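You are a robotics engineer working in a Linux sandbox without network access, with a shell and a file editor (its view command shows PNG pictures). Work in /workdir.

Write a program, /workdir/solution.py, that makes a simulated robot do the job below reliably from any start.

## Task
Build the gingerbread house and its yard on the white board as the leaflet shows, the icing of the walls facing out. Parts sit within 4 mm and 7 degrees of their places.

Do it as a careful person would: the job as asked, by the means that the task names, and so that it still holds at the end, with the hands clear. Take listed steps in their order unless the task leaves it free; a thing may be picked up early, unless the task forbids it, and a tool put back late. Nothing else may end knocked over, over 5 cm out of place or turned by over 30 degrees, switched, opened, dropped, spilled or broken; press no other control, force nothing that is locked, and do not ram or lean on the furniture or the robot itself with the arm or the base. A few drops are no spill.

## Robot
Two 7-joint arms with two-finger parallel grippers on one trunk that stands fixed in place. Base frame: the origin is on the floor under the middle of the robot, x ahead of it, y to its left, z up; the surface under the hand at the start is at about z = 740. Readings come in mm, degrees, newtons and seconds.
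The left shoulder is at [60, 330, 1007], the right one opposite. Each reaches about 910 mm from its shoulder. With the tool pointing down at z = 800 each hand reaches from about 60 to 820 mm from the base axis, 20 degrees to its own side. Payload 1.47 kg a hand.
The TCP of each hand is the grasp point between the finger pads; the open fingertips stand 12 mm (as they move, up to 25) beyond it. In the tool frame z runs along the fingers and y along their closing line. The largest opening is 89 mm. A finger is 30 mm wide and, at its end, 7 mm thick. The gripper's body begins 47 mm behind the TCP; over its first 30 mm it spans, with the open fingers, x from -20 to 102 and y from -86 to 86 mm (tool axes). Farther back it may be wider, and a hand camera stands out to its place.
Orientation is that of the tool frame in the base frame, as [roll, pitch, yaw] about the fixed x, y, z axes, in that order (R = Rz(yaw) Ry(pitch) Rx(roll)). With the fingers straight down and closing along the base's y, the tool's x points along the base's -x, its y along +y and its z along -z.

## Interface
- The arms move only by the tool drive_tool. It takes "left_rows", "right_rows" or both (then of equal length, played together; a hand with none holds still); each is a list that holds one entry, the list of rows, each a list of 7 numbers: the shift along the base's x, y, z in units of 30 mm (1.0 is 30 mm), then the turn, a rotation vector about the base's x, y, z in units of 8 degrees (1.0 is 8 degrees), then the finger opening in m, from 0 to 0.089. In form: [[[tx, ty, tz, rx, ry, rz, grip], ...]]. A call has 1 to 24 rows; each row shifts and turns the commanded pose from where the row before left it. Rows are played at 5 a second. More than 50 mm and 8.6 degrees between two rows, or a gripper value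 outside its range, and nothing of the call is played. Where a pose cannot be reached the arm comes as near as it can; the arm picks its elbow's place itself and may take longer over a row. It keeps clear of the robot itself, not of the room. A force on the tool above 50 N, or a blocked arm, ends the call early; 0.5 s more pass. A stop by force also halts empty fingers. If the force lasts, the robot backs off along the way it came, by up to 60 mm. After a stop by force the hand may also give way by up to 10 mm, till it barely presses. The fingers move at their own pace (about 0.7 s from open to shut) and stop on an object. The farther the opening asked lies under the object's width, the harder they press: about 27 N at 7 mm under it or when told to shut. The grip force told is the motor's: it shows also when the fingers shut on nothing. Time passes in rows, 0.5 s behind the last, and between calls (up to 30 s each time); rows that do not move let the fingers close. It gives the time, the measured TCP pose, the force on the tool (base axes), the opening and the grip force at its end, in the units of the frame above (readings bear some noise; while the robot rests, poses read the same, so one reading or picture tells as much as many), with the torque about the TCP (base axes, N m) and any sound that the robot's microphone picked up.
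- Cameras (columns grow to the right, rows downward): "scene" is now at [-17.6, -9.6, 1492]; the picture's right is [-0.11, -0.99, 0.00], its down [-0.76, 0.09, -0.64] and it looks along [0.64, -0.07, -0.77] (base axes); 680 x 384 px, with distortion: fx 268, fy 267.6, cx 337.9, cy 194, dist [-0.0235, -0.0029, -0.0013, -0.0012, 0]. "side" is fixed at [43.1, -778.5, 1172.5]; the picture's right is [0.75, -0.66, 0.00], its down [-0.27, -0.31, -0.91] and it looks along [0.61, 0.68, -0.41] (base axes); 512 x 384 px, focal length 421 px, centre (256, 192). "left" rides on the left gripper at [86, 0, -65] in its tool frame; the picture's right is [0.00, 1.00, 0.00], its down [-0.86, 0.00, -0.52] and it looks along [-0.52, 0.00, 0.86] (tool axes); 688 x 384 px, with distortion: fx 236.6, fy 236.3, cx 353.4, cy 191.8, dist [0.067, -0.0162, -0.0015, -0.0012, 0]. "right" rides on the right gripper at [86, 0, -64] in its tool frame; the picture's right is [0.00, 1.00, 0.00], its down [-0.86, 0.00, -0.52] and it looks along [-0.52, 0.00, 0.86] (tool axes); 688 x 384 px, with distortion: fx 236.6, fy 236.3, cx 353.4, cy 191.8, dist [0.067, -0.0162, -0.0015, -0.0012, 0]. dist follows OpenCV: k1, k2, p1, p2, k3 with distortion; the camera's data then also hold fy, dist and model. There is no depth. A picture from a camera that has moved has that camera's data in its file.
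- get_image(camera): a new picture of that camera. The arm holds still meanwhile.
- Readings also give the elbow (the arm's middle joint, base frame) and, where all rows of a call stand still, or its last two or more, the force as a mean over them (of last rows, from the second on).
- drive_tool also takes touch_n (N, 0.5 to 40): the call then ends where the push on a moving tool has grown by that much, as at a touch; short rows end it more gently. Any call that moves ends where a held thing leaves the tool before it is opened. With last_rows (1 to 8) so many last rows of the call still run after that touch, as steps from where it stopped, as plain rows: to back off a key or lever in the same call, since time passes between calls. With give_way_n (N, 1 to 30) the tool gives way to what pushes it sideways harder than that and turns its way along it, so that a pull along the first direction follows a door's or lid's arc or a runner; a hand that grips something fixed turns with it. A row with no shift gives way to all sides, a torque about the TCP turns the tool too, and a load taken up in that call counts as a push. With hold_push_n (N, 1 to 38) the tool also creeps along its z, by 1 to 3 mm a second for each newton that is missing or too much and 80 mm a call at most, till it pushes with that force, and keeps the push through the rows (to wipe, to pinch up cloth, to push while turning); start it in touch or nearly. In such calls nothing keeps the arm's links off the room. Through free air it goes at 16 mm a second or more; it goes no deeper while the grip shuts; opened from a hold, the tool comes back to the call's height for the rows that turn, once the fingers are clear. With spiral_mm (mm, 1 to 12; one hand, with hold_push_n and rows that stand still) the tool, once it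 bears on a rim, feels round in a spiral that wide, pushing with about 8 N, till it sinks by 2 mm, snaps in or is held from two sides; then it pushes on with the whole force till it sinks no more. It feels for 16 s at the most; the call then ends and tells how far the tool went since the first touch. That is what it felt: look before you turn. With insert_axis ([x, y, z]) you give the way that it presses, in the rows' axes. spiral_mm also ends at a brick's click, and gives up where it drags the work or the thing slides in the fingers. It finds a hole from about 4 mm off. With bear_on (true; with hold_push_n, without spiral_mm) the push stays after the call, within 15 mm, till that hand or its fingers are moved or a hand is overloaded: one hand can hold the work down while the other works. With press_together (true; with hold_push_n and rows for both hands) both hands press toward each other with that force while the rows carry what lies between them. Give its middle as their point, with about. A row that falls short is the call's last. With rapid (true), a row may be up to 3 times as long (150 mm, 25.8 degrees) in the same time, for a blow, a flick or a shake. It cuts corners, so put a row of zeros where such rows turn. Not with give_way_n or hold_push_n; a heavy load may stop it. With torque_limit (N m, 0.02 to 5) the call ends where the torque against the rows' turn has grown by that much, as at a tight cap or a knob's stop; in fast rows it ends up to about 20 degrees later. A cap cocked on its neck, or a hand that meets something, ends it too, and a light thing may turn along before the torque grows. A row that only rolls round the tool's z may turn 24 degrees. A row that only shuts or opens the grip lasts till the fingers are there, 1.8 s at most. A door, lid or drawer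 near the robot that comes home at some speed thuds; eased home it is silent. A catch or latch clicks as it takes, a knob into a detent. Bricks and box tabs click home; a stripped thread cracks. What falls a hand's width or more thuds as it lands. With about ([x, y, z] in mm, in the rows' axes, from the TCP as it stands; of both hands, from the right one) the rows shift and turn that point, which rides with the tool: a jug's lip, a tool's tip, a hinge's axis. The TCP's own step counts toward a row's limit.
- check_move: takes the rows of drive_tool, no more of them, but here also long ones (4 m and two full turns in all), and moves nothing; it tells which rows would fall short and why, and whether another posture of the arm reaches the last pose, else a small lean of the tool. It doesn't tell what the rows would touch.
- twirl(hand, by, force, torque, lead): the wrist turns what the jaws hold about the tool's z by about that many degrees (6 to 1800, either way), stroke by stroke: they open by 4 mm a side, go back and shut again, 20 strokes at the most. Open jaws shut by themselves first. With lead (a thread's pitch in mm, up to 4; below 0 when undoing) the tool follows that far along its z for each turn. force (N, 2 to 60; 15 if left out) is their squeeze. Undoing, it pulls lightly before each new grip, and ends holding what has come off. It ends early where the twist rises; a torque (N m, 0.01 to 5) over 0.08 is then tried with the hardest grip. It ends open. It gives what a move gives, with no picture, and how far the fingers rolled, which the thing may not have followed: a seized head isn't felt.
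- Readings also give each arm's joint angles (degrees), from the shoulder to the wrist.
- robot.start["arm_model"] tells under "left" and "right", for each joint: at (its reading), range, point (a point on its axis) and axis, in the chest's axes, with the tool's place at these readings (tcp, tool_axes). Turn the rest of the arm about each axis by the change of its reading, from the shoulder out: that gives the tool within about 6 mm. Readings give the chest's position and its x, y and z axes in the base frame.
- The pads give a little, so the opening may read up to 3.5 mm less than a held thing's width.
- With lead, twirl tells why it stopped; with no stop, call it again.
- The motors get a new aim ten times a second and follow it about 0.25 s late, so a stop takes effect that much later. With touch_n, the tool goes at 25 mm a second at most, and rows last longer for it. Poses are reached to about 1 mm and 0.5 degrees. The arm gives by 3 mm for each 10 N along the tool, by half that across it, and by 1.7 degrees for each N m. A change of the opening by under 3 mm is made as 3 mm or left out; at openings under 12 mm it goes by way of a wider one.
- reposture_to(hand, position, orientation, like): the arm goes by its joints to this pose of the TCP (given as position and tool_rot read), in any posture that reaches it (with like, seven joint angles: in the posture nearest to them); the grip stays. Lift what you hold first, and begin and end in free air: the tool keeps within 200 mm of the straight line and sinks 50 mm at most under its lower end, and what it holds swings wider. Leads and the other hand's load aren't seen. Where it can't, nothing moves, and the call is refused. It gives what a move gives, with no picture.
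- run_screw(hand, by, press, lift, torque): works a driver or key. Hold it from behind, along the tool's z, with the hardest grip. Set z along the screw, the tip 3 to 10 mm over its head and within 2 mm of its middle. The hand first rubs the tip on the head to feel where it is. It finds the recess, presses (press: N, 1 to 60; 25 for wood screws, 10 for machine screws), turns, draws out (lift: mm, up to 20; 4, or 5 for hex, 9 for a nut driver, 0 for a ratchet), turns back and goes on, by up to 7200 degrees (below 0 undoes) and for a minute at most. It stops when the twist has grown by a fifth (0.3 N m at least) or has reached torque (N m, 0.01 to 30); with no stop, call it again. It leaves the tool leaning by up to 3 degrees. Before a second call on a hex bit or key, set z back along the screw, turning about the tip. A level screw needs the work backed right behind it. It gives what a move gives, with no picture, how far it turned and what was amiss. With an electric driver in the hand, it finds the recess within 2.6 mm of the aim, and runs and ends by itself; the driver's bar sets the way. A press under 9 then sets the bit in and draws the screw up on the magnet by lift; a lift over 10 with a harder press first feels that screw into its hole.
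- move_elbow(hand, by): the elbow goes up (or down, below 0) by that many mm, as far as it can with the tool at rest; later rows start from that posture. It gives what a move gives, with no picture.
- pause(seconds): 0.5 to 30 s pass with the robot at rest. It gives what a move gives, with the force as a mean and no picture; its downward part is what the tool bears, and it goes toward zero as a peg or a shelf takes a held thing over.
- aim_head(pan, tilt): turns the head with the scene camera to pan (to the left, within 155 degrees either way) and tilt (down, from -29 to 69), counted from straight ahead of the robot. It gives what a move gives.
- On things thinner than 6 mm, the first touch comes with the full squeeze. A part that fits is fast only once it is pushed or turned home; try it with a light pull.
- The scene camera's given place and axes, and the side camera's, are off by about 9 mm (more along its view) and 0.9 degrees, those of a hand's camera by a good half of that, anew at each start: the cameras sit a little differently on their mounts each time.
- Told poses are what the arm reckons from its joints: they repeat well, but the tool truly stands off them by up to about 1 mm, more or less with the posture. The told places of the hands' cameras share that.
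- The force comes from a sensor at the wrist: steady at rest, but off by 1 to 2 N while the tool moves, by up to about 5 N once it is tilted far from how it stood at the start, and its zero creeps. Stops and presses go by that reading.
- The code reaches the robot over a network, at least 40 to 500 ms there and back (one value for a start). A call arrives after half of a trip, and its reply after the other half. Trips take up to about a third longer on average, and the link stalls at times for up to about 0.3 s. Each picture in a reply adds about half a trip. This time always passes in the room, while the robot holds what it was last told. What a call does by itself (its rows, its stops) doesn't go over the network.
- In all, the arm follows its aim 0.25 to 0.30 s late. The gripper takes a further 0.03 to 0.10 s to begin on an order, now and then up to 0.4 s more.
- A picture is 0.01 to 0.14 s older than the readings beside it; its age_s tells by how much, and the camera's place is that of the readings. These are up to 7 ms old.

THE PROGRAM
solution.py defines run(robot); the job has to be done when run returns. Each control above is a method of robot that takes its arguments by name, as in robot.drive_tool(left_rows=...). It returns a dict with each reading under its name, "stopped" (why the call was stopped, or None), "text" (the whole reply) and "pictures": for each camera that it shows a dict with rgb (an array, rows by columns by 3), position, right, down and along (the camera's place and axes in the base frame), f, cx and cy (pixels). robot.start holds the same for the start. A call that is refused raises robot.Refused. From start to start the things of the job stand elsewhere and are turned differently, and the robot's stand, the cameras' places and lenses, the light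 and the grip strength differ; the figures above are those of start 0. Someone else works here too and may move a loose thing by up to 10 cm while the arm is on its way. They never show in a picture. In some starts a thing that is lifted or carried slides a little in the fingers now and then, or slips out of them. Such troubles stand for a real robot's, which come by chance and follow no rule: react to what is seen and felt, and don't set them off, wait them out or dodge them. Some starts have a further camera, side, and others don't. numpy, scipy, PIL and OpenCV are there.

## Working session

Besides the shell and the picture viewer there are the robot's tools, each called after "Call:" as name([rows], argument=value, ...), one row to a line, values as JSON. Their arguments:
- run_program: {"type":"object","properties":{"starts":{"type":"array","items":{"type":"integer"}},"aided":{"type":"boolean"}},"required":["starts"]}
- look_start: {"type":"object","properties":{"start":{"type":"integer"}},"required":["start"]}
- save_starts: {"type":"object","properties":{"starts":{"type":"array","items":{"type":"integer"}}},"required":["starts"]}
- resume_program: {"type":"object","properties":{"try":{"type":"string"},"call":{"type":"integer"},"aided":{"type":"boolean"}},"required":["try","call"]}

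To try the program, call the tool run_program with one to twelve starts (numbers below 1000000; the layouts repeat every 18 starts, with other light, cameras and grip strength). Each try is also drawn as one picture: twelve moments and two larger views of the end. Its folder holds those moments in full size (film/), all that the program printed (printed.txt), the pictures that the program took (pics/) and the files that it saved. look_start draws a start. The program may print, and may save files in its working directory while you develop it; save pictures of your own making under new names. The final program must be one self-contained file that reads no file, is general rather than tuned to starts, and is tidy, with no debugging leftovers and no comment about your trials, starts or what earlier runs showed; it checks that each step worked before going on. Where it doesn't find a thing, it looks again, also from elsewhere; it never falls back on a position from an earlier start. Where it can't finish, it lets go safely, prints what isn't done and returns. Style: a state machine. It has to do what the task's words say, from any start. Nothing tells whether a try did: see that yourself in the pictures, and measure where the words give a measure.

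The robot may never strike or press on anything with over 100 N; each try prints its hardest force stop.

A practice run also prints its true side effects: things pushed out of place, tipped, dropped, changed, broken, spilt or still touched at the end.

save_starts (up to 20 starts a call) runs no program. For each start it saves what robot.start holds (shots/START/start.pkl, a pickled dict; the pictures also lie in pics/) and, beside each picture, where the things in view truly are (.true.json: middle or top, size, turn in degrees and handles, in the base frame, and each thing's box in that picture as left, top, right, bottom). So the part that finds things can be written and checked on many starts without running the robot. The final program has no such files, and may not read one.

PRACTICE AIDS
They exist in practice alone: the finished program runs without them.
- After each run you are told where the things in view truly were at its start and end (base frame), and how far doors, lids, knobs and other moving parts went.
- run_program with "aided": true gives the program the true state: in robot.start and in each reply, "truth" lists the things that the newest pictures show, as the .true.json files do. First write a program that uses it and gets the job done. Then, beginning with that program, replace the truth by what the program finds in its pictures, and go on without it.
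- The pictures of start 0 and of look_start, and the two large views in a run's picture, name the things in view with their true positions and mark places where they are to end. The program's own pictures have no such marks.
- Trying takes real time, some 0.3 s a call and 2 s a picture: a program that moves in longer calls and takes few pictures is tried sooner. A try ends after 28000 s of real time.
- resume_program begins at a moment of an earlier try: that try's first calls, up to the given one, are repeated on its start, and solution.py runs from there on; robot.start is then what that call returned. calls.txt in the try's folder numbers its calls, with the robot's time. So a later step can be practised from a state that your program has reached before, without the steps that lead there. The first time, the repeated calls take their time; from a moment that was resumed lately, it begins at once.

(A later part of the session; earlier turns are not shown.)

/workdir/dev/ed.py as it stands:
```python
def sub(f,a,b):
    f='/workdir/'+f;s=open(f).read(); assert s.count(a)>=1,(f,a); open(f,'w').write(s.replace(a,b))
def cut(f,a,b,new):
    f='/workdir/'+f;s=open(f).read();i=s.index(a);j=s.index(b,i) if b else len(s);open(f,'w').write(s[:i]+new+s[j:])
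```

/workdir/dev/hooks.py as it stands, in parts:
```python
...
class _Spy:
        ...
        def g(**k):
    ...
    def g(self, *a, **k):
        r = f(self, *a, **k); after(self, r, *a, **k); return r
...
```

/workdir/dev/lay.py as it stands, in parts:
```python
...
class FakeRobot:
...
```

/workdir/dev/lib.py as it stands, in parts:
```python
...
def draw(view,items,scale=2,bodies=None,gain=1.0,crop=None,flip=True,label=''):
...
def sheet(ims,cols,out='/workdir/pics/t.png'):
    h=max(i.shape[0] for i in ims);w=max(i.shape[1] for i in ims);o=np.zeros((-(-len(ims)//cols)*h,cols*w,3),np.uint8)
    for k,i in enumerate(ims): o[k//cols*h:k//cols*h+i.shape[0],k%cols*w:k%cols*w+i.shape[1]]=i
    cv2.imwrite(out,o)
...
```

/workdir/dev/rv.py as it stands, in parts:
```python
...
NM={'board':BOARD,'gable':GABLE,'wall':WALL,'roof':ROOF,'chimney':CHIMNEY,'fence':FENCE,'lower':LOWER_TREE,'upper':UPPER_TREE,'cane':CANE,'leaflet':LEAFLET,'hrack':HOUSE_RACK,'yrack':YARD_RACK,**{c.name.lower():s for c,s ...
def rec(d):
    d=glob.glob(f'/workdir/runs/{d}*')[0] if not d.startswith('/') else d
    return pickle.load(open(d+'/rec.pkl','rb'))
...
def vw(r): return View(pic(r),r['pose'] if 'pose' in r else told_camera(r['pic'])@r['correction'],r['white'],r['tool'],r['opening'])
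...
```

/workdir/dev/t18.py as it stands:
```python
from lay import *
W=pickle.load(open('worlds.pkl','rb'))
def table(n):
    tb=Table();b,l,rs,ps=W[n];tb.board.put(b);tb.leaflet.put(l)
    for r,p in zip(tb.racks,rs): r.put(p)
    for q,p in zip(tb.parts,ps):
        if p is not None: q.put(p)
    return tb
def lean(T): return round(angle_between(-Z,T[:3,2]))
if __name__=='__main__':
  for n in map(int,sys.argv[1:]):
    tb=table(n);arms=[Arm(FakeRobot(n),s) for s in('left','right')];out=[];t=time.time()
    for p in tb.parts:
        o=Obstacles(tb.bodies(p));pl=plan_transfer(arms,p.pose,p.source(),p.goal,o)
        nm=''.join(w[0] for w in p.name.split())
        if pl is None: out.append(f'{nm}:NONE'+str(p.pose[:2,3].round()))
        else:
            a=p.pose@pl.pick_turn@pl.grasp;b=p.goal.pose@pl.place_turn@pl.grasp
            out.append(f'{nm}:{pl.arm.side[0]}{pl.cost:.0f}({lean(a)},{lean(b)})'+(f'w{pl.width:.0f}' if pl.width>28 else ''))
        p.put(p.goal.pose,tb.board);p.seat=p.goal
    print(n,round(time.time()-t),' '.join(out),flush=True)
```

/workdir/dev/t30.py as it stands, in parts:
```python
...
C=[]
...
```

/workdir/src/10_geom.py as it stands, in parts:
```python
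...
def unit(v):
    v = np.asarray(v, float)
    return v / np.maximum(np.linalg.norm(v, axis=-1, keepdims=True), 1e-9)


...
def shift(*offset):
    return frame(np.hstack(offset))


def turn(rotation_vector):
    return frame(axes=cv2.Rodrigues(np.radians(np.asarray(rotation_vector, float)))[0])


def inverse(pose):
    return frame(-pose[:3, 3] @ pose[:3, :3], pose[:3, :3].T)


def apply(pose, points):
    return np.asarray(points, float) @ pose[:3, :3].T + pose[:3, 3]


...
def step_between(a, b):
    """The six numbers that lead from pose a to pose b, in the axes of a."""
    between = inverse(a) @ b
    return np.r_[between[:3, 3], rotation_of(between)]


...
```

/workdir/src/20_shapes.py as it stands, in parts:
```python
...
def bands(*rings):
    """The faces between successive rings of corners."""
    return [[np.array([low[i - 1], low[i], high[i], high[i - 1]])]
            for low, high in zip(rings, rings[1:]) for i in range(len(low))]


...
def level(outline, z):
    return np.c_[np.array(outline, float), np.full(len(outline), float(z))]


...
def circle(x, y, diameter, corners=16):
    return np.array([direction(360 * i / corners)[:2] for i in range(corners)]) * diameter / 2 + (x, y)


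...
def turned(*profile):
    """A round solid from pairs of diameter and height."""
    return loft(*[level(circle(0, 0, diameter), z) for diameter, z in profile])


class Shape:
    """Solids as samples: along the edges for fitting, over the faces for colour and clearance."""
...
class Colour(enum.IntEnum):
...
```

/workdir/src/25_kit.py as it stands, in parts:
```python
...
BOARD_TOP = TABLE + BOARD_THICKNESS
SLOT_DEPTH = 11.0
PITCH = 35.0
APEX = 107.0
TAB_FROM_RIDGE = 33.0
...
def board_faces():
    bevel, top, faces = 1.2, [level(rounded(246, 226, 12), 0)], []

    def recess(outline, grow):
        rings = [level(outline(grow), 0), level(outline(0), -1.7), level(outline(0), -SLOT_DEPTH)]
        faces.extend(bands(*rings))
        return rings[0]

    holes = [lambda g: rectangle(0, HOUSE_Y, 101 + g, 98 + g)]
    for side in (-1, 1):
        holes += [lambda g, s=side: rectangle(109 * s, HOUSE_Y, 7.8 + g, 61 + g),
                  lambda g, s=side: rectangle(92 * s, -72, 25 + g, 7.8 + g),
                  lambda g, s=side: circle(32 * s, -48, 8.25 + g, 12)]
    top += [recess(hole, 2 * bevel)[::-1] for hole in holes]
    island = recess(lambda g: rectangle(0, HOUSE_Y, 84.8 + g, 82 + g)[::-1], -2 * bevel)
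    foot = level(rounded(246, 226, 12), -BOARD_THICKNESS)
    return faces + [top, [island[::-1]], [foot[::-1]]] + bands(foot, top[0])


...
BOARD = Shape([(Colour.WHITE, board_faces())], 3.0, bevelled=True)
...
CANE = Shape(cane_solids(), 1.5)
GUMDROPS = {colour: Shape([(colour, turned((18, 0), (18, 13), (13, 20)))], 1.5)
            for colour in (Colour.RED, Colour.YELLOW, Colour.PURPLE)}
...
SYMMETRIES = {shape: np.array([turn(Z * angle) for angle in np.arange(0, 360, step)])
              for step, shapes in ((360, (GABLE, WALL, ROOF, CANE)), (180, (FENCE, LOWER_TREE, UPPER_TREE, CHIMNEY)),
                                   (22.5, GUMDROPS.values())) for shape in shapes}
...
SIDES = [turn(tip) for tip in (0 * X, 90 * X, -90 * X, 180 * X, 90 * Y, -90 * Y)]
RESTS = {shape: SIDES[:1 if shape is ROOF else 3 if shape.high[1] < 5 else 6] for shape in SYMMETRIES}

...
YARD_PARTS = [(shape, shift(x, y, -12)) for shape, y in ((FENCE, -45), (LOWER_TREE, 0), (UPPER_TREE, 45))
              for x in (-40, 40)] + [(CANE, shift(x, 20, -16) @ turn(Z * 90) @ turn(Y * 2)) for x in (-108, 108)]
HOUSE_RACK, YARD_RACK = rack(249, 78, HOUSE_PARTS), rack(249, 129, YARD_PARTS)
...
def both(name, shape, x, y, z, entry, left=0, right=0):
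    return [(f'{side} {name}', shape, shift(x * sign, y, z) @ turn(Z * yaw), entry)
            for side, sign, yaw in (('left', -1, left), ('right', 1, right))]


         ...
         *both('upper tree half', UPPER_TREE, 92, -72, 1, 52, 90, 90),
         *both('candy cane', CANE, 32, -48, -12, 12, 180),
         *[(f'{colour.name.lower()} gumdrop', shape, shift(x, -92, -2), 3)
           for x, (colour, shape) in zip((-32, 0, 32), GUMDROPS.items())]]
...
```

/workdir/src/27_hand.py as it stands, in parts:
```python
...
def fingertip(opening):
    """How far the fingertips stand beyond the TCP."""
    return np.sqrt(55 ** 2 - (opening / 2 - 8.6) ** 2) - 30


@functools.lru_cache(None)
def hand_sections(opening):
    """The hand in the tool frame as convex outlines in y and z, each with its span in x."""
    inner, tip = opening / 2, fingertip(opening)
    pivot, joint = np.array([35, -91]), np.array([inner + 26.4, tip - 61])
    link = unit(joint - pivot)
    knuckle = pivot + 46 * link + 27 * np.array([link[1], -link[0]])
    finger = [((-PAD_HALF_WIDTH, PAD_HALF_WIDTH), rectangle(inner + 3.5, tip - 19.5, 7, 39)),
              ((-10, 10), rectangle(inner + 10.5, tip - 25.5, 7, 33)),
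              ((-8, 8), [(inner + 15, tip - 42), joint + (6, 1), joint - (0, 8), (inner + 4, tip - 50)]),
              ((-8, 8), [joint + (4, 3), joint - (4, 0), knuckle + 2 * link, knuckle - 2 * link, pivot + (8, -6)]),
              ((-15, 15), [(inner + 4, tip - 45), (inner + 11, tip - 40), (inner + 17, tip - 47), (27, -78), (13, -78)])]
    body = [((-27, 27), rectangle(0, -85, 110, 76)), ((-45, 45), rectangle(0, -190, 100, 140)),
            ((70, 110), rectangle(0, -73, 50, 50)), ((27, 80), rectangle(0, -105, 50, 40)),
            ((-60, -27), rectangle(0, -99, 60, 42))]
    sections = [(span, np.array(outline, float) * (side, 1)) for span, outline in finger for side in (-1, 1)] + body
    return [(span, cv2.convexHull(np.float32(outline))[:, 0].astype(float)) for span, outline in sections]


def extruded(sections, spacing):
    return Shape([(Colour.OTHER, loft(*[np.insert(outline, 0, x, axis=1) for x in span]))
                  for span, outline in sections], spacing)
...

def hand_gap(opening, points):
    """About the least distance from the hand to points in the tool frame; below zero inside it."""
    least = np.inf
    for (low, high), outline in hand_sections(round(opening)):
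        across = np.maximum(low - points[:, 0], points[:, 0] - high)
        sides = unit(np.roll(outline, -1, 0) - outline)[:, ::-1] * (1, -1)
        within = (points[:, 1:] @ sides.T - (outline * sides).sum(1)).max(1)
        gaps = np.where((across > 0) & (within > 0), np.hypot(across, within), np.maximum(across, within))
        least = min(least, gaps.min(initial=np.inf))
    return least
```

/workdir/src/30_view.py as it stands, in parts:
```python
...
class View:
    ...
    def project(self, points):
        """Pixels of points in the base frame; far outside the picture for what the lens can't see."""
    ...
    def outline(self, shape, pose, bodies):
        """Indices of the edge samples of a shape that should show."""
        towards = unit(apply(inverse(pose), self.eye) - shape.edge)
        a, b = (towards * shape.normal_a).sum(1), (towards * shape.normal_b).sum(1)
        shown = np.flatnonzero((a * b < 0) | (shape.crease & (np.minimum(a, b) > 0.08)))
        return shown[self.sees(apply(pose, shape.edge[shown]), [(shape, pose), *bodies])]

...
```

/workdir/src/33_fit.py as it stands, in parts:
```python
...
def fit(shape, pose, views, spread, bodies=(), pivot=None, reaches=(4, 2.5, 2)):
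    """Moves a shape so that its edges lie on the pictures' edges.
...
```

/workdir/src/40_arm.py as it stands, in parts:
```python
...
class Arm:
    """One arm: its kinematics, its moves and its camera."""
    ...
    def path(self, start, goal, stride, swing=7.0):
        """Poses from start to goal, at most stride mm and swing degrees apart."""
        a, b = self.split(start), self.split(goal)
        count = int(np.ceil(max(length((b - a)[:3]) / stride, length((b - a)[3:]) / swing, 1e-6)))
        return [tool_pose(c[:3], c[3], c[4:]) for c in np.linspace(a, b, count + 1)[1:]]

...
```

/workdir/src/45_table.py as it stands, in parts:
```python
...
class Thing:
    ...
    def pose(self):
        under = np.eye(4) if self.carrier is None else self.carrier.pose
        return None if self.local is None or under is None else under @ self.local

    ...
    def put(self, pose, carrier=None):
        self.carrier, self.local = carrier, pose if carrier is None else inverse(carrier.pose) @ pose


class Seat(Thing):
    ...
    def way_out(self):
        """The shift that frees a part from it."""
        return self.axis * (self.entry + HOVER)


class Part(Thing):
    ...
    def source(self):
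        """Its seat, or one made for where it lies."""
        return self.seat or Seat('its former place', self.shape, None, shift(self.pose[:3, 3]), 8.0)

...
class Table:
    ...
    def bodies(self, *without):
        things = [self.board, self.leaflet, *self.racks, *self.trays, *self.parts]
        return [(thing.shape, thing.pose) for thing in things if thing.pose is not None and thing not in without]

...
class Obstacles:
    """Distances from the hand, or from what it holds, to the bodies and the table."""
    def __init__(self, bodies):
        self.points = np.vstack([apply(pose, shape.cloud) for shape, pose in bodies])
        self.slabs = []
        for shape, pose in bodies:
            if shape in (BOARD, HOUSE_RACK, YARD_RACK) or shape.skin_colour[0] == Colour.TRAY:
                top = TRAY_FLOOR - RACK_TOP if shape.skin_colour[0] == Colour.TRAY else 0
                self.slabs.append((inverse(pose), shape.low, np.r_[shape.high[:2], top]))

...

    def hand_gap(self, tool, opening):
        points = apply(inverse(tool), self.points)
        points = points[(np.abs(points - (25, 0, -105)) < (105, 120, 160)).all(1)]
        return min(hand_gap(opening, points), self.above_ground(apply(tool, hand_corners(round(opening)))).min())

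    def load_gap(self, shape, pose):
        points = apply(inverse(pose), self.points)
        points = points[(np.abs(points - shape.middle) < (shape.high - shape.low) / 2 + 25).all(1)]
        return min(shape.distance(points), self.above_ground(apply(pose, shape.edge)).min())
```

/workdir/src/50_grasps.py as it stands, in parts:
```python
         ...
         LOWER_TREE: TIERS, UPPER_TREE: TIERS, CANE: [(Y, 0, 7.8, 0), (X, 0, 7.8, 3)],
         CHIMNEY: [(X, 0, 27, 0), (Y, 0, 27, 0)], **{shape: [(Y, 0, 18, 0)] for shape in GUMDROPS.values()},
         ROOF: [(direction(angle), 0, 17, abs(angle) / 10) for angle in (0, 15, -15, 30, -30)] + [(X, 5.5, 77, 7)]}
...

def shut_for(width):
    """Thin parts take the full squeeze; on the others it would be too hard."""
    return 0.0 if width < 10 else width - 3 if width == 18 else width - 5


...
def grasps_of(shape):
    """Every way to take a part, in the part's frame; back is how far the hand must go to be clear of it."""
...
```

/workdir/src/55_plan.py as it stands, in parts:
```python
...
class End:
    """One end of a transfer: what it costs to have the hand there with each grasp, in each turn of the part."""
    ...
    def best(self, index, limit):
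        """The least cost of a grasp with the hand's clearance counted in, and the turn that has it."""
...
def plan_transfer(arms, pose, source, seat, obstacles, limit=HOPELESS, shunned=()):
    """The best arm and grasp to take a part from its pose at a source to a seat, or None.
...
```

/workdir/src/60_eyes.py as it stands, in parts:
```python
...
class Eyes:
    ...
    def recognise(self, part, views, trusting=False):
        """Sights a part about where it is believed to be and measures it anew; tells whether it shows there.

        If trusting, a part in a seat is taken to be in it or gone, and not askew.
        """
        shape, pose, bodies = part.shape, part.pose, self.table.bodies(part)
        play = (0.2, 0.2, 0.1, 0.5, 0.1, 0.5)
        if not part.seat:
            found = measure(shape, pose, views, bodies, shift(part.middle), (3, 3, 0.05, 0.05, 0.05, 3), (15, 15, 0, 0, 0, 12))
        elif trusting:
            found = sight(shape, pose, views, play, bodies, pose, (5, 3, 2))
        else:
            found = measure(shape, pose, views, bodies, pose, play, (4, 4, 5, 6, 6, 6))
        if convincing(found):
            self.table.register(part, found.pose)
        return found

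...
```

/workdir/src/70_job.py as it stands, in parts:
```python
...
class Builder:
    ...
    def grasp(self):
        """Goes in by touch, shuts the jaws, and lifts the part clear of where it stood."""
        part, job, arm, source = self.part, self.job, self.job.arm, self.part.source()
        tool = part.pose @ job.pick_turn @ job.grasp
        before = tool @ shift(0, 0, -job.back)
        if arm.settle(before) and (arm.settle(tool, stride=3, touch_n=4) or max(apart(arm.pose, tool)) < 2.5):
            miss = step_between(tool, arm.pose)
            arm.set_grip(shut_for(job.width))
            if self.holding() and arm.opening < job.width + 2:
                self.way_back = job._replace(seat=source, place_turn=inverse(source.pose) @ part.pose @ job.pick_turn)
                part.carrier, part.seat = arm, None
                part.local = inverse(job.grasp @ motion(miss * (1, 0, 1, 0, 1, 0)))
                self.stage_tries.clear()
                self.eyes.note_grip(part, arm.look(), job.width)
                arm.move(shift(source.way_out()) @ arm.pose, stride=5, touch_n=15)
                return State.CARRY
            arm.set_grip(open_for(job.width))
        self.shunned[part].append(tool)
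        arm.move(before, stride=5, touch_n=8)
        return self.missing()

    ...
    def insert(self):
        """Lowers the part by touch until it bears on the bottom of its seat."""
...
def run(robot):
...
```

```bash
cd /workdir/dev; cat > t36.py <<'E'
from rv import *
R=rec('016_start5')
ids=(111,112,113,117,118,119,120)
V=[vw(R[i]) for i in ids];B=[p for n,p in R[113]['bodies'] if n=='board'][0]
B=fit(BOARD,B,V,(2,2,.2,.03,.03,1),[(NM[n],p) for n,p in R[113]['bodies'] if n!='board']).pose
for x in (0,32):
  for D in (19,20,21,22,23):
    sh=Shape([(Colour.WHITE,turned((D,-.01),(D,0)))],1.5)
    f=fit(sh,B@shift(x,-92,0),V,(1,1,.01,.01,.01,.01),(),None,(2.5,2));print(x,D,round(f.support,2),(inverse(B)@f.pose)[:3,3])
for z in (-1,-2,-3,-4,-5,-6):
    sh=Shape([(Colour.RED,turned((17.6,-z),(17.6,11),(11.6,18)))],1.5)
    f=fit(sh,B@shift(-32,-92,z),V,(1,1,.01,.01,.01,.01),(),None,(2.5,2));print(z,round(f.support,2),(inverse(B)@f.pose)[:3,3])
v=vw(R[110]);ims=[]
for i in (109,110,111):
    v=vw(R[i]);c=v.project(apply(B,(0 if i==111 else -16,-92,0)))
    a=cv2.getRectSubPix(np.clip(v.rgb[:,:,::-1],0,255).astype(np.uint8),(140,90),tuple(map(float,c)))
    ims.append(cv2.resize(a,None,fx=4,fy=4,interpolation=cv2.INTER_CUBIC)[::-1,::-1].copy())
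sheet(ims,3)
E
python t36.py
```

```text
0 19 0.51 [ -1.45 -91.22   0.  ]
0 20 0.52 [ -1.11 -91.97  -0.  ]
0 21 0.67 [ -0.18 -92.4   -0.  ]
0 22 0.73 [ -0.06 -92.16  -0.  ]
0 23 0.63 [  0.15 -91.98   0.  ]
32 19 0.59 [ 30.17 -92.03   0.  ]
32 20 0.64 [ 30.64 -91.66   0.  ]
32 21 0.7 [ 31.22 -92.24  -0.  ]
32 22 0.72 [ 31.6  -92.29  -0.  ]
32 23 0.62 [ 32.11 -92.08   0.  ]
-1 0.53 [-31.24 -92.96  -1.  ]
-2 0.56 [-31.22 -92.65  -2.  ]
-3 0.59 [-31.28 -92.37  -3.  ]
-4 0.6 [-31.32 -92.29  -4.  ]
-5 0.56 [-31.32 -92.36  -5.  ]
-6 0.49 [-31.54 -92.36  -6.  ]
```

View /workdir/pics/t.png

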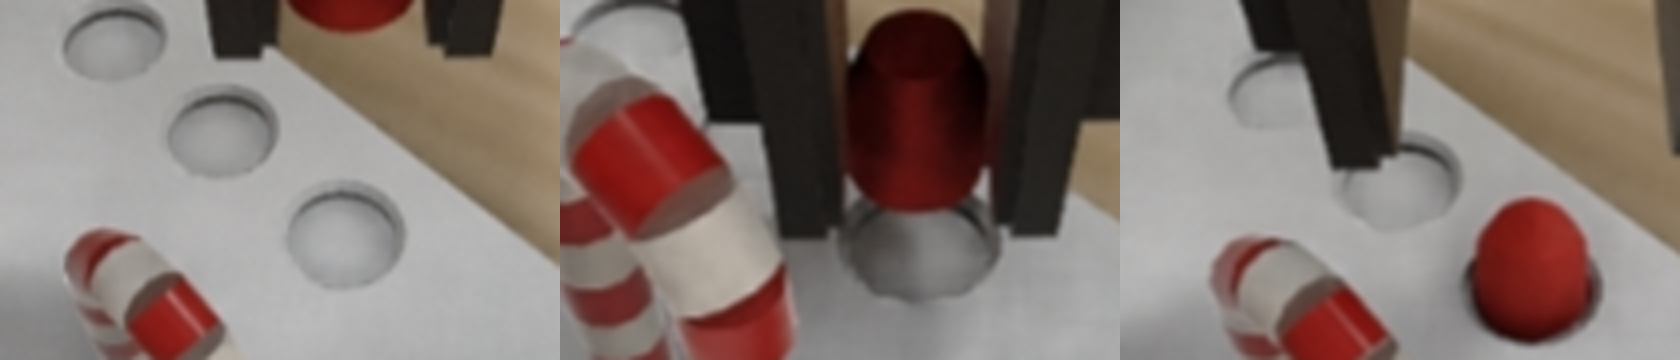

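```bash
cd /workdir/dev; cat > t34.py <<'E'
from rv import *
R=rec('016_start5');ims=[]
for i in (0,5,6,7,15,16,45,51):
    r=R[i];v=vw(r);p=[p for n,p in r['fits'] if n=='cane'][-1]
    ims.append(draw(v,[(CANE,p)],4,gain=1.2,crop=(440,560),label=str(i)))
sheet(ims,4)
for i in (0,5,45): print([ {k:t[k] for k in t if k not in('box',)} for t in R[i]['truth'] if 'cane' in t['name']])
E
python t34.py
```

```text
[{'name': 'candy cane', 'centre': [596.0, -277.0, 782.0], 'size': [30.0, 8.0, 72.0], 'yaw': 0.0, 'tilt': 2, 'foot_top_z': [745.0, 818.0]}, {'name': 'candy cane', 'centre': [596.0, -493.0, 782.0], 'size': [30.0, 8.0, 72.0], 'yaw': 0.0, 'tilt': 2, 'foot_top_z': [745.0, 818.0]}]
[{'name': 'candy cane', 'centre': [510.0, -18.0, 782.0], 'size': [30.0, 8.0, 72.0], 'yaw': 77.0, 'tilt': 4, 'foot_top_z': [745.0, 820.0]}, {'name': 'candy cane', 'centre': [596.0, -493.0, 782.0], 'size': [30.0, 8.0, 72.0], 'yaw': 0.0, 'tilt': 2, 'foot_top_z': [745.0, 818.0]}]
[{'name': 'candy cane', 'centre': [510.0, -18.0, 782.0], 'size': [30.0, 8.0, 72.0], 'yaw': 78.0, 'tilt': 4, 'foot_top_z': [745.0, 820.0]}, {'name': 'candy cane', 'centre': [596.0, -493.0, 782.0], 'size': [30.0, 8.0, 72.0], 'yaw': 0.0, 'tilt': 2, 'foot_top_z': [745.0, 818.0]}]
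```

View /workdir/pics/t.png

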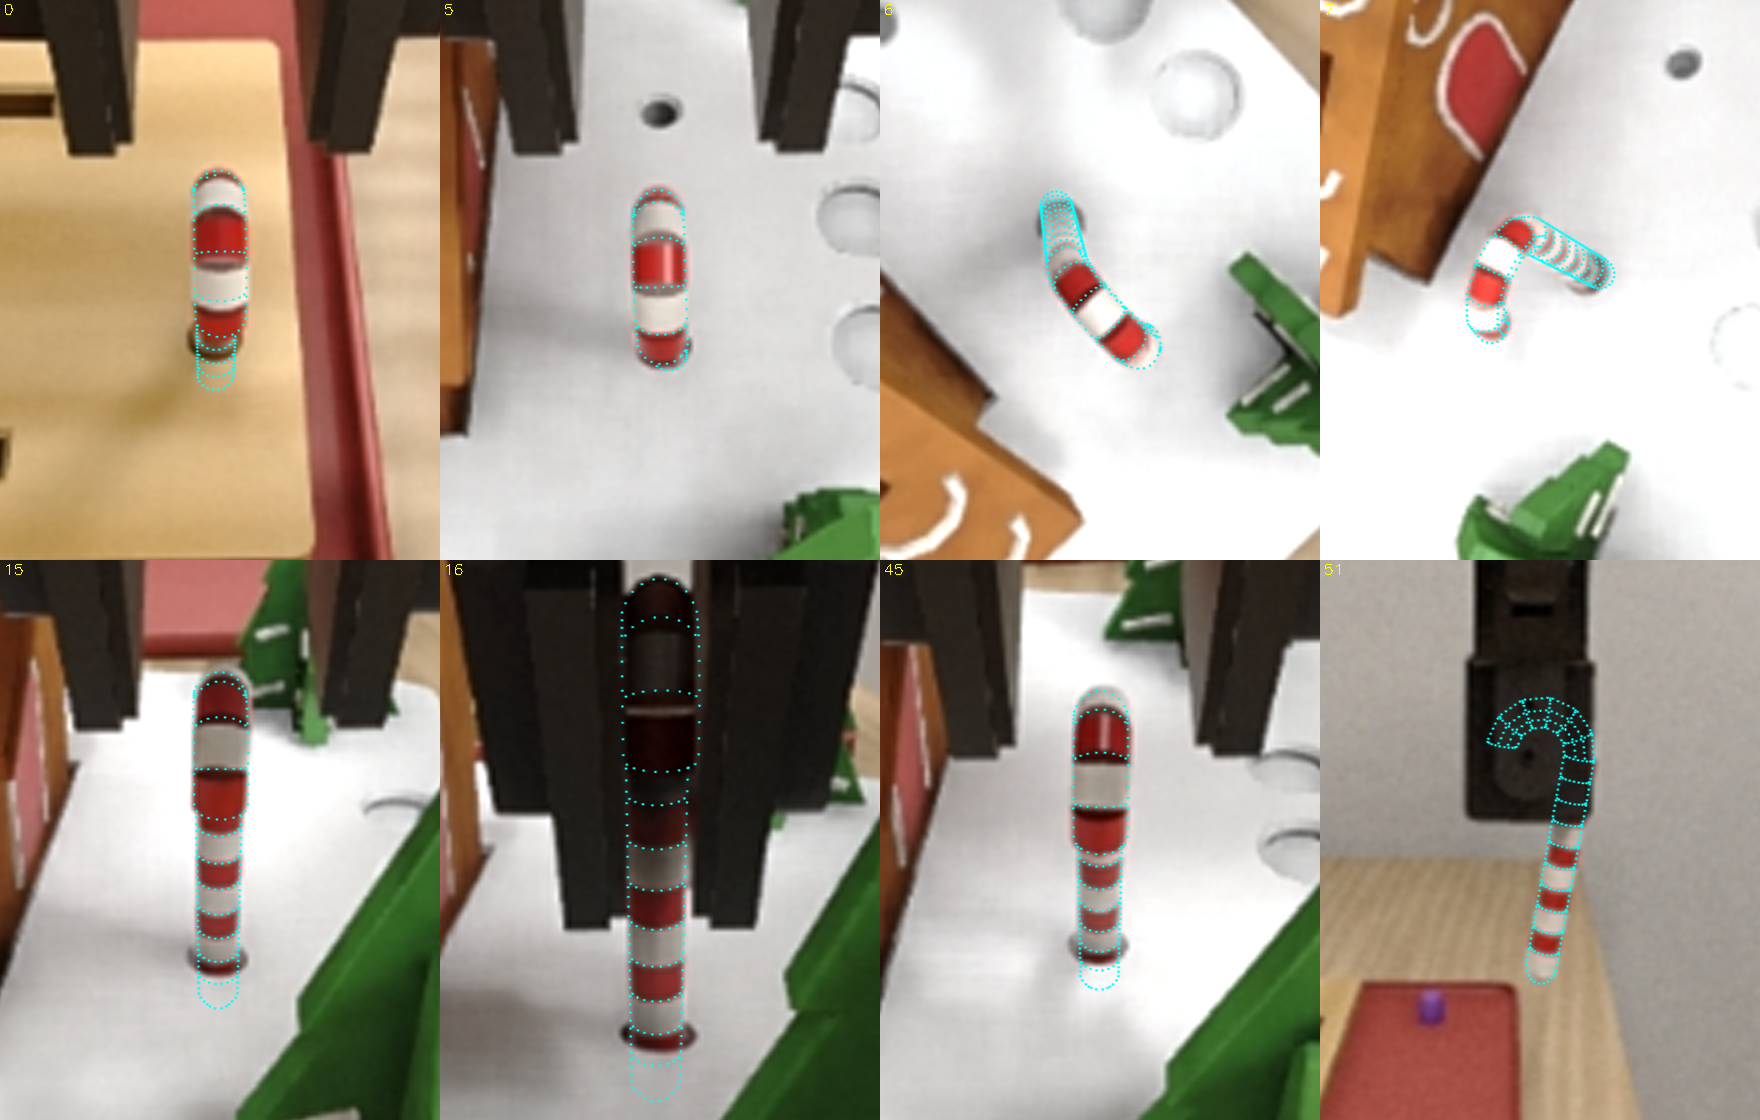

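```bash
cd /workdir/dev; cat > t32.py <<'E'
from rv import *
def cane(R=11,H=57,B=5.5,D=8,N=6,A=180):
    spine = [shift(0, 0, H - B * i) for i in range(10, 0, -1)]
    spine += [shift(R, 0, H) @ turn(Y * angle) @ shift(-R, 0, 0) for angle in np.linspace(0, A, N+1)]
    foot, *rings = [level(circle(0, 0, 4.5, 10), 0)] + [apply(pose, level(circle(0, 0, D, 10), 0)) for pose in spine]
    stripes = [bands(*pair) for pair in zip(rings, rings[1:])]
    return Shape([(Colour.WHITE, [[foot[::-1]]] + bands(foot, rings[0]) + sum(stripes[::2], [])),
            (Colour.TRAY, [[rings[-1]]] + sum(stripes[1::2], []))],1.5)
R=rec('016_start5');C=[]
for ids in ((0,),(5,),(6,),(7,),(15,),(45,),(11,),(12,),(13,),(14,),(30,),(36,),(37,)):
    r=R[ids[0]];b=[p for n,p in r['bodies'] if n=='board'][0];B=[(NM[n],q) for n,q in r['bodies'] if n!='cane']
    P=b@shift(-32,-48,-12)@turn(Z*180)@turn(Y*4)
    if ids==(0,): P=[p for n,p in r['fits'] if n=='cane'][-1]
    C.append((P,[vw(R[i]) for i in ids],B))
def sc(**k):
    sh=cane(**k);F=[fit(sh,p,V,(.5,.5,.3,.7,.3,2),B,p,(2.5,2)) for p,V,B in C];return round(sum(f.support*f.samples for f in F)/sum(f.samples for f in F),3)
k=dict(R=11,H=57,B=5.5,D=8,N=6,A=180)
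for it in range(2):
  for n,vs in dict(H=(56,56.5,57,57.5,58,58.5,59),R=(10,10.5,11,11.5),B=(5.3,5.4,5.5,5.6,5.7),A=(165,180,195,210),D=(7.7,8,8.3)).items():
    r=[(v,sc(**{**k,n:v})) for v in vs];k[n]=max(r,key=lambda a:a[1])[0];print(n,r,flush=True)
sh=cane(**k)
V=[v for c in C[1:4] for v in c[1]];f=fit(sh,C[1][0],V,(2,2,2,3,3,3),C[1][2],C[1][0]);print(step_between(C[1][0],f.pose),f.support)
sheet([draw(V[0],[(sh,fit(sh,p,V,(.5,.5,.3,.7,.3,2),B,p).pose)],4,bodies=B,crop=(300,440),gain=1.2) for p,V,B in C[:6]],6)
E
python t32.py
```

```text
H [(56, 0.652), (56.5, 0.657), (57, 0.665), (57.5, 0.672), (58, 0.673), (58.5, 0.668), (59, 0.663)]
R [(10, 0.703), (10.5, 0.695), (11, 0.673), (11.5, 0.644)]
B [(5.3, 0.699), (5.4, 0.699), (5.5, 0.703), (5.6, 0.699), (5.7, 0.697)]
A [(165, 0.609), (180, 0.703), (195, 0.699), (210, 0.638)]
D [(7.7, 0.711), (8, 0.703), (8.3, 0.684)]
H [(56, 0.683), (56.5, 0.692), (57, 0.693), (57.5, 0.709), (58, 0.711), (58.5, 0.713), (59, 0.713)]
R [(10, 0.713), (10.5, 0.711), (11, 0.69), (11.5, 0.661)]
B [(5.3, 0.716), (5.4, 0.712), (5.5, 0.713), (5.6, 0.714), (5.7, 0.713)]
A [(165, 0.614), (180, 0.716), (195, 0.695), (210, 0.645)]
D [(7.7, 0.716), (8, 0.701), (8.3, 0.677)]
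[-2.79  1.58  0.72  2.48  3.13  0.51] 0.698922151503224
```

View /workdir/pics/t.png

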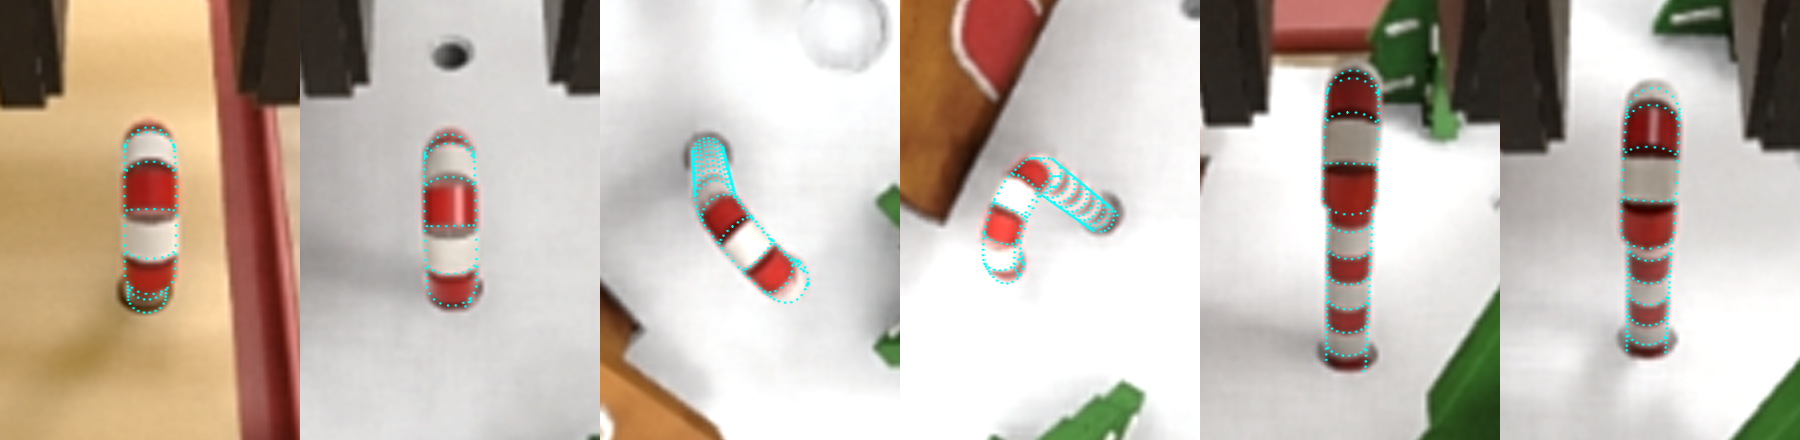

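```bash
cd /workdir; cat dev/ed.py; python - <<'E'
import sys;sys.path.insert(0,'dev')
from ed import *
f='src/25_kit.py'
sub(f,"""    def recess(outline, grow):
        rings = [level(outline(grow), 0), level(outline(0), -1.7), level(outline(0), -SLOT_DEPTH)]
""","""    def recess(outline, grow, depth=SLOT_DEPTH):
        rings = [level(outline(grow), 0), level(outline(0), -1.7), level(outline(0), -depth)]
""")
sub(f,"""    island = recess(""","""    top += [recess(lambda g: circle(x, -92, 19.6 + g), 2 * bevel, DIMPLE_DEPTH)[::-1] for x in (-32, 0, 32)]
    island = recess(""")
sub(f,"SLOT_DEPTH = 11.0\n","SLOT_DEPTH = 11.0\nDIMPLE_DEPTH = 3.5\n")
sub(f,"turned((18, 0), (18, 13), (13, 20))","turned((17.6, 0), (17.6, 11), (11.6, 18))")
sub(f,"""         *both('candy cane', CANE, 32, -48, -12, 12, 180),
""","""         *[(name, shape, place @ CANE_LEAN, entry) for name, shape, place, entry in both('candy cane', CANE, 32, -48, -12, 12, 180)],
""")
sub(f,"shift(x, -92, -2), 3)","shift(x, -92, -DIMPLE_DEPTH), 4)")
sub(f,"turn(Z * 90) @ turn(Y * 2))","turn(Z * 90) @ CANE_LEAN)")
sub(f,"GUMDROPS = {","CANE_LEAN = turn(Y * 2)\nGUMDROPS = {")
sub(f,"""RESTS = {""","""# How much a part can shift along and turn about its axes in its seat.
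PLAY = {**{shape: (0.2, 0.2, 0.1, 0.5, 0.1, 0.5) for shape in SYMMETRIES}, CANE: (0.2, 0.2, 0.2, 1, 2, 2),
        **{shape: (0.7, 0.7, 0.3, 0.3, 0.3, 0.1) for shape in GUMDROPS.values()}}
RESTS = {""")
f='src/50_grasps.py'
sub(f,"[(Y, 0, 18, 0)]","[(Y, 0, 17.6, 0)]")
sub(f,'''def shut_for(width):
    """Thin parts take the full squeeze; on the others it would be too hard."""
    return 0.0 if width < 10 else width - 3 if width == 18 else width - 5''','''def shut_for(shape, width):
    """Thin parts take the full squeeze; on the others it would be too hard, and gumdrops are soft."""
    return 0.0 if width < 10 else width - 2.6 if shape in GUMDROPS.values() else width - 5''')
sub('src/70_job.py',"shut_for(job.width)","shut_for(part.shape, job.width)")
f='src/60_eyes.py'
sub(f,"        play = (0.2, 0.2, 0.1, 0.5, 0.1, 0.5)\n","")
sub(f,"views, play, bodies, pose, (5, 3, 2))\n        else","views, PLAY[shape], bodies, pose, (5, 3, 2))\n        else")
sub(f,"pose, play, (4, 4, 5, 6, 6, 6))","pose, PLAY[shape], (4, 4, 5, 6, 6, 6))")
E
cd dev; cat > t37.py <<'E'
from t18 import *
import cProfile,pstats
tb=table(5);arms=[Arm(FakeRobot(5),s) for s in('left','right')]
def go():
  for p in tb.parts:
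    t=time.time();o=Obstacles(tb.bodies(p));pl=plan_transfer(arms,p.pose,p.source(),p.goal,o);print(p.name,pl and round(pl.cost,1),len(grasps_of(p.shape).cost),round(time.time()-t,1))
    p.put(p.goal.pose,tb.board);p.seat=p.goal
cProfile.run('go()','/tmp/p');pstats.Stats('/tmp/p').sort_stats('cumtime').print_stats(14)
E
python t37.py | cut -c1-150; nproc
```

```text
def sub(f,a,b):
    f='/workdir/'+f;s=open(f).read(); assert s.count(a)>=1,(f,a); open(f,'w').write(s.replace(a,b))
def cut(f,a,b,new):
    f='/workdir/'+f;s=open(f).read();i=s.index(a);j=s.index(b,i) if b else len(s);open(f,'w').write(s[:i]+new+s[j:])
door gable 1.4 4124 0.5
window gable 1.9 4124 0.1
left wall 1.3 12230 1.4
right wall 2.0 12230 0.3
left roof 7.8 4810 0.7
right roof 6.8 4810 0.1
chimney 1.8 10840 1.1
left fence 2.8 16580 5.3
right fence 2.7 16580 3.7
left lower tree half 1.4 8294 2.6
right lower tree half 1.4 8294 0.5
left upper tree half 3.7 7492 7.8
right upper tree half 3.7 7492 6.6
left candy cane 3.2 10912 6.8
right candy cane 4.0 10912 3.1
red gumdrop None 7872 1.5
yellow gumdrop None 7872 1.4
purple gumdrop None 7872 1.4
Fri Jan  1 09:21:22 2027    /tmp/p

         9233221 function calls (9232525 primitive calls) in 45.108 seconds

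   Ordered by: cumulative time
   List reduced from 148 to 14 due to restriction <14>

   ncalls  tottime  percall  cumtime  percall filename:lineno(function)
        1    0.000    0.000   45.108   45.108 {built-in method builtins.exec}
        1    0.000    0.000   45.108   45.108 <string>:1(<module>)
        1    0.019    0.019   45.108   45.108 /workdir/dev/t37.py:4(go)
       18    0.081    0.004   45.061    2.503 /workdir/src/55_plan.py:49(plan_transfer)
     1953    0.109    0.000   31.905    0.016 /workdir/src/55_plan.py:27(best)
     3561    2.236    0.001   31.504    0.009 /workdir/src/45_table.py:174(hand_gap)
     3602    8.011    0.002   24.838    0.007 /workdir/src/27_hand.py:49(hand_gap)
   689514   19.823    0.000   19.823    0.000 {method 'reduce' of 'numpy.ufunc' objects}
    73415    0.054    0.000   15.468    0.000 {method 'max' of 'numpy.ndarray' objects}
       11    1.123    0.102    9.052    0.823 /workdir/src/50_grasps.py:43(grasps_of)
    50349    1.444    0.000    5.549    0.000 /workdir/src/50_grasps.py:25(pad_places)
       72    0.678    0.009    3.932    0.055 /workdir/src/55_plan.py:13(__init__)
   117237    0.071    0.000    2.822    0.000 {method 'all' of 'numpy.ndarray' objects}


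2
```

```bash
cd /workdir; python - <<'E'
import sys;sys.path.insert(0,'dev')
from ed import *
f='src/27_hand.py'
cut(f,"def hand_gap(",None,'''@functools.lru_cache(None)
def hand_planes(opening):
    """For each section of the hand its span, and the outward normals and offsets of its sides."""
    normals = [unit(np.roll(outline, -1, 0) - outline)[:, ::-1] * (1, -1) for _, outline in hand_sections(opening)]
    return [(span, sides, (outline * sides).sum(1)[:, None]) for (span, outline), sides in zip(hand_sections(opening), normals)]


def hand_gap(opening, points):
    """About the least distance from the hand to points in the tool frame; below zero inside it."""
    least, x, yz = np.inf, points[:, 0].copy(), points[:, 1:].T.copy()
    for (low, high), sides, offsets in hand_planes(round(opening)):
        across = np.maximum(low - x, x - high)
        inside = (sides @ yz - offsets).max(0)
        gaps = np.maximum(across, inside)
        near = gaps < least
        gaps = np.where(np.minimum(across[near], inside[near]) > 0, np.hypot(across[near], inside[near]), gaps[near])
        least = min(least, gaps.min(initial=np.inf))
    return least


''')
f='src/45_table.py'
sub(f,"""        points = apply(inverse(tool), self.points)
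        points = points[(np.abs(points - (25, 0, -105)) < (105, 120, 160)).all(1)]
""","""        points = self.points_in(tool, (25, 0, -105), (105, 120, 160))
""")
sub(f,"""        points = apply(inverse(pose), self.points)
        points = points[(np.abs(points - shape.middle) < (shape.high - shape.low) / 2 + 25).all(1)]
""","""        points = self.points_in(pose, shape.middle, (shape.high - shape.low) / 2 + 25)
""")
sub(f,"""    def hand_gap(self, tool""",'''    def points_in(self, pose, middle, half_size):
        """The points that lie in a box, both in the frame of a pose."""
        points = pose[:3, :3].T @ self.points - (pose[:3, 3] @ pose[:3, :3] + middle)[:, None]
        return points[:, (np.abs(points) < np.array(half_size)[:, None]).all(0)].T + middle

    def hand_gap(self, tool''')
sub(f,"self.points = np.vstack([apply(pose, shape.cloud) for shape, pose in bodies])","self.points = np.vstack([apply(pose, shape.cloud) for shape, pose in bodies]).T.copy()")
E
cd dev; python t37.py | cut -c1-150 | head -34; cat > t38.py <<'E'
from t18 import *
tb=table(5);arms=[Arm(FakeRobot(5),s) for s in('left','right')]
for p in tb.parts[:-3]: p.put(p.goal.pose,tb.board);p.seat=p.goal
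p=tb.parts[-3];print(p.pose);g=grasps_of(p.shape);m=g.tool[:,2,2]<-.999;print(np.unique(g.tool[m][:,2,3].round(1)),fingertip(17.6),fingertip(29.6))
o=Obstacles(tb.bodies(p))
for a in arms:
  for e in (End(a,p.shape,p.pose,p.source().way_out(),o),End(a,p.shape,p.goal.pose,p.goal.way_out(),o)):
    i=e.costs.min(0).argsort()[:4];print(e.costs.min(0)[i],g.tool[i][:,2,3],[e.best(k,30) for k in i])
E
python t38.py
```

```text
door gable 1.4 4124 0.7
window gable 1.9 4124 0.1
left wall 1.3 12230 1.3
right wall 2.0 12230 0.1
left roof 7.8 4810 0.6
right roof 6.8 4810 0.1
chimney 1.8 10840 1.1
left fence 2.8 16580 2.1
right fence 2.7 16580 0.7
left lower tree half 1.4 8294 1.2
right lower tree half 1.4 8294 0.2
left upper tree half 3.7 7492 1.9
right upper tree half 3.7 7492 1.2
left candy cane 3.2 10912 1.8
right candy cane 4.0 10912 0.6
red gumdrop None 7872 1.5
yellow gumdrop None 7872 1.4
purple gumdrop None 7872 1.4
Fri Jan  1 09:21:58 2027    /tmp/p

         7869831 function calls (7869135 primitive calls) in 17.851 seconds

   Ordered by: cumulative time
   List reduced from 150 to 14 due to restriction <14>

   ncalls  tottime  percall  cumtime  percall filename:lineno(function)
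        1    0.000    0.000   17.851   17.851 {built-in method builtins.exec}
        1    0.000    0.000   17.851   17.851 <string>:1(<module>)
        1    0.018    0.018   17.851   17.851 /workdir/dev/t37.py:4(go)
       18    0.066    0.004   17.795    0.989 /workdir/src/55_plan.py:49(plan_transfer)
       11    1.075    0.098    8.902    0.809 /workdir/src/50_grasps.py:43(grasps_of)
    50349    1.432    0.000    5.485    0.000 /workdir/src/50_grasps.py:25(pad_places)
     1953    0.069    0.000    5.000    0.003 /workdir/src/55_plan.py:27(best)
     3561    0.020    0.000    4.728    0.001 /workdir/src/45_table.py:179(hand_gap)
[[   0.89    0.46    0.    354.43]
 [  -0.46    0.89    0.   -166.8 ]
 [   0.      0.      1.    740.  ]
 [   0.      0.      0.      1.  ]]
[11.  12.5 14.  15.5 17.  18.5 20.  21.5 23.  24.5 26.  27.5 29. ] 24.999636362434252 24.649428176331362
[2.71 2.71 2.71 2.71] [26.  26.  27.5 27.5] [(np.float64(3.951329038970417), np.int64(7)), (np.float64(3.951329038970417), np.int64(15)), (np.float64(3.119185826530259), np.int64(7)), (np.float64(3.119185826530259), np.int64(15))]
[3.4  3.4  3.49 3.49] [23.28 23.28 26.98 26.98] [(30, None), (30, None), (30, None), (30, None)]
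[2.71 2.71 2.71 2.71] [26.  26.  27.5 27.5] [(np.float64(3.9513466344199184), np.int64(11)), (np.float64(3.9513466344199184), np.int64(3)), (np.float64(3.11920342197976), np.int64(11)), (np.float64(3.11920342197976), np.int64(3))]
[3.44 3.44 3.51 3.51] [23.28 23.28 26.98 26.98] [(30, None), (30, None), (30, None), (30, None)]
```

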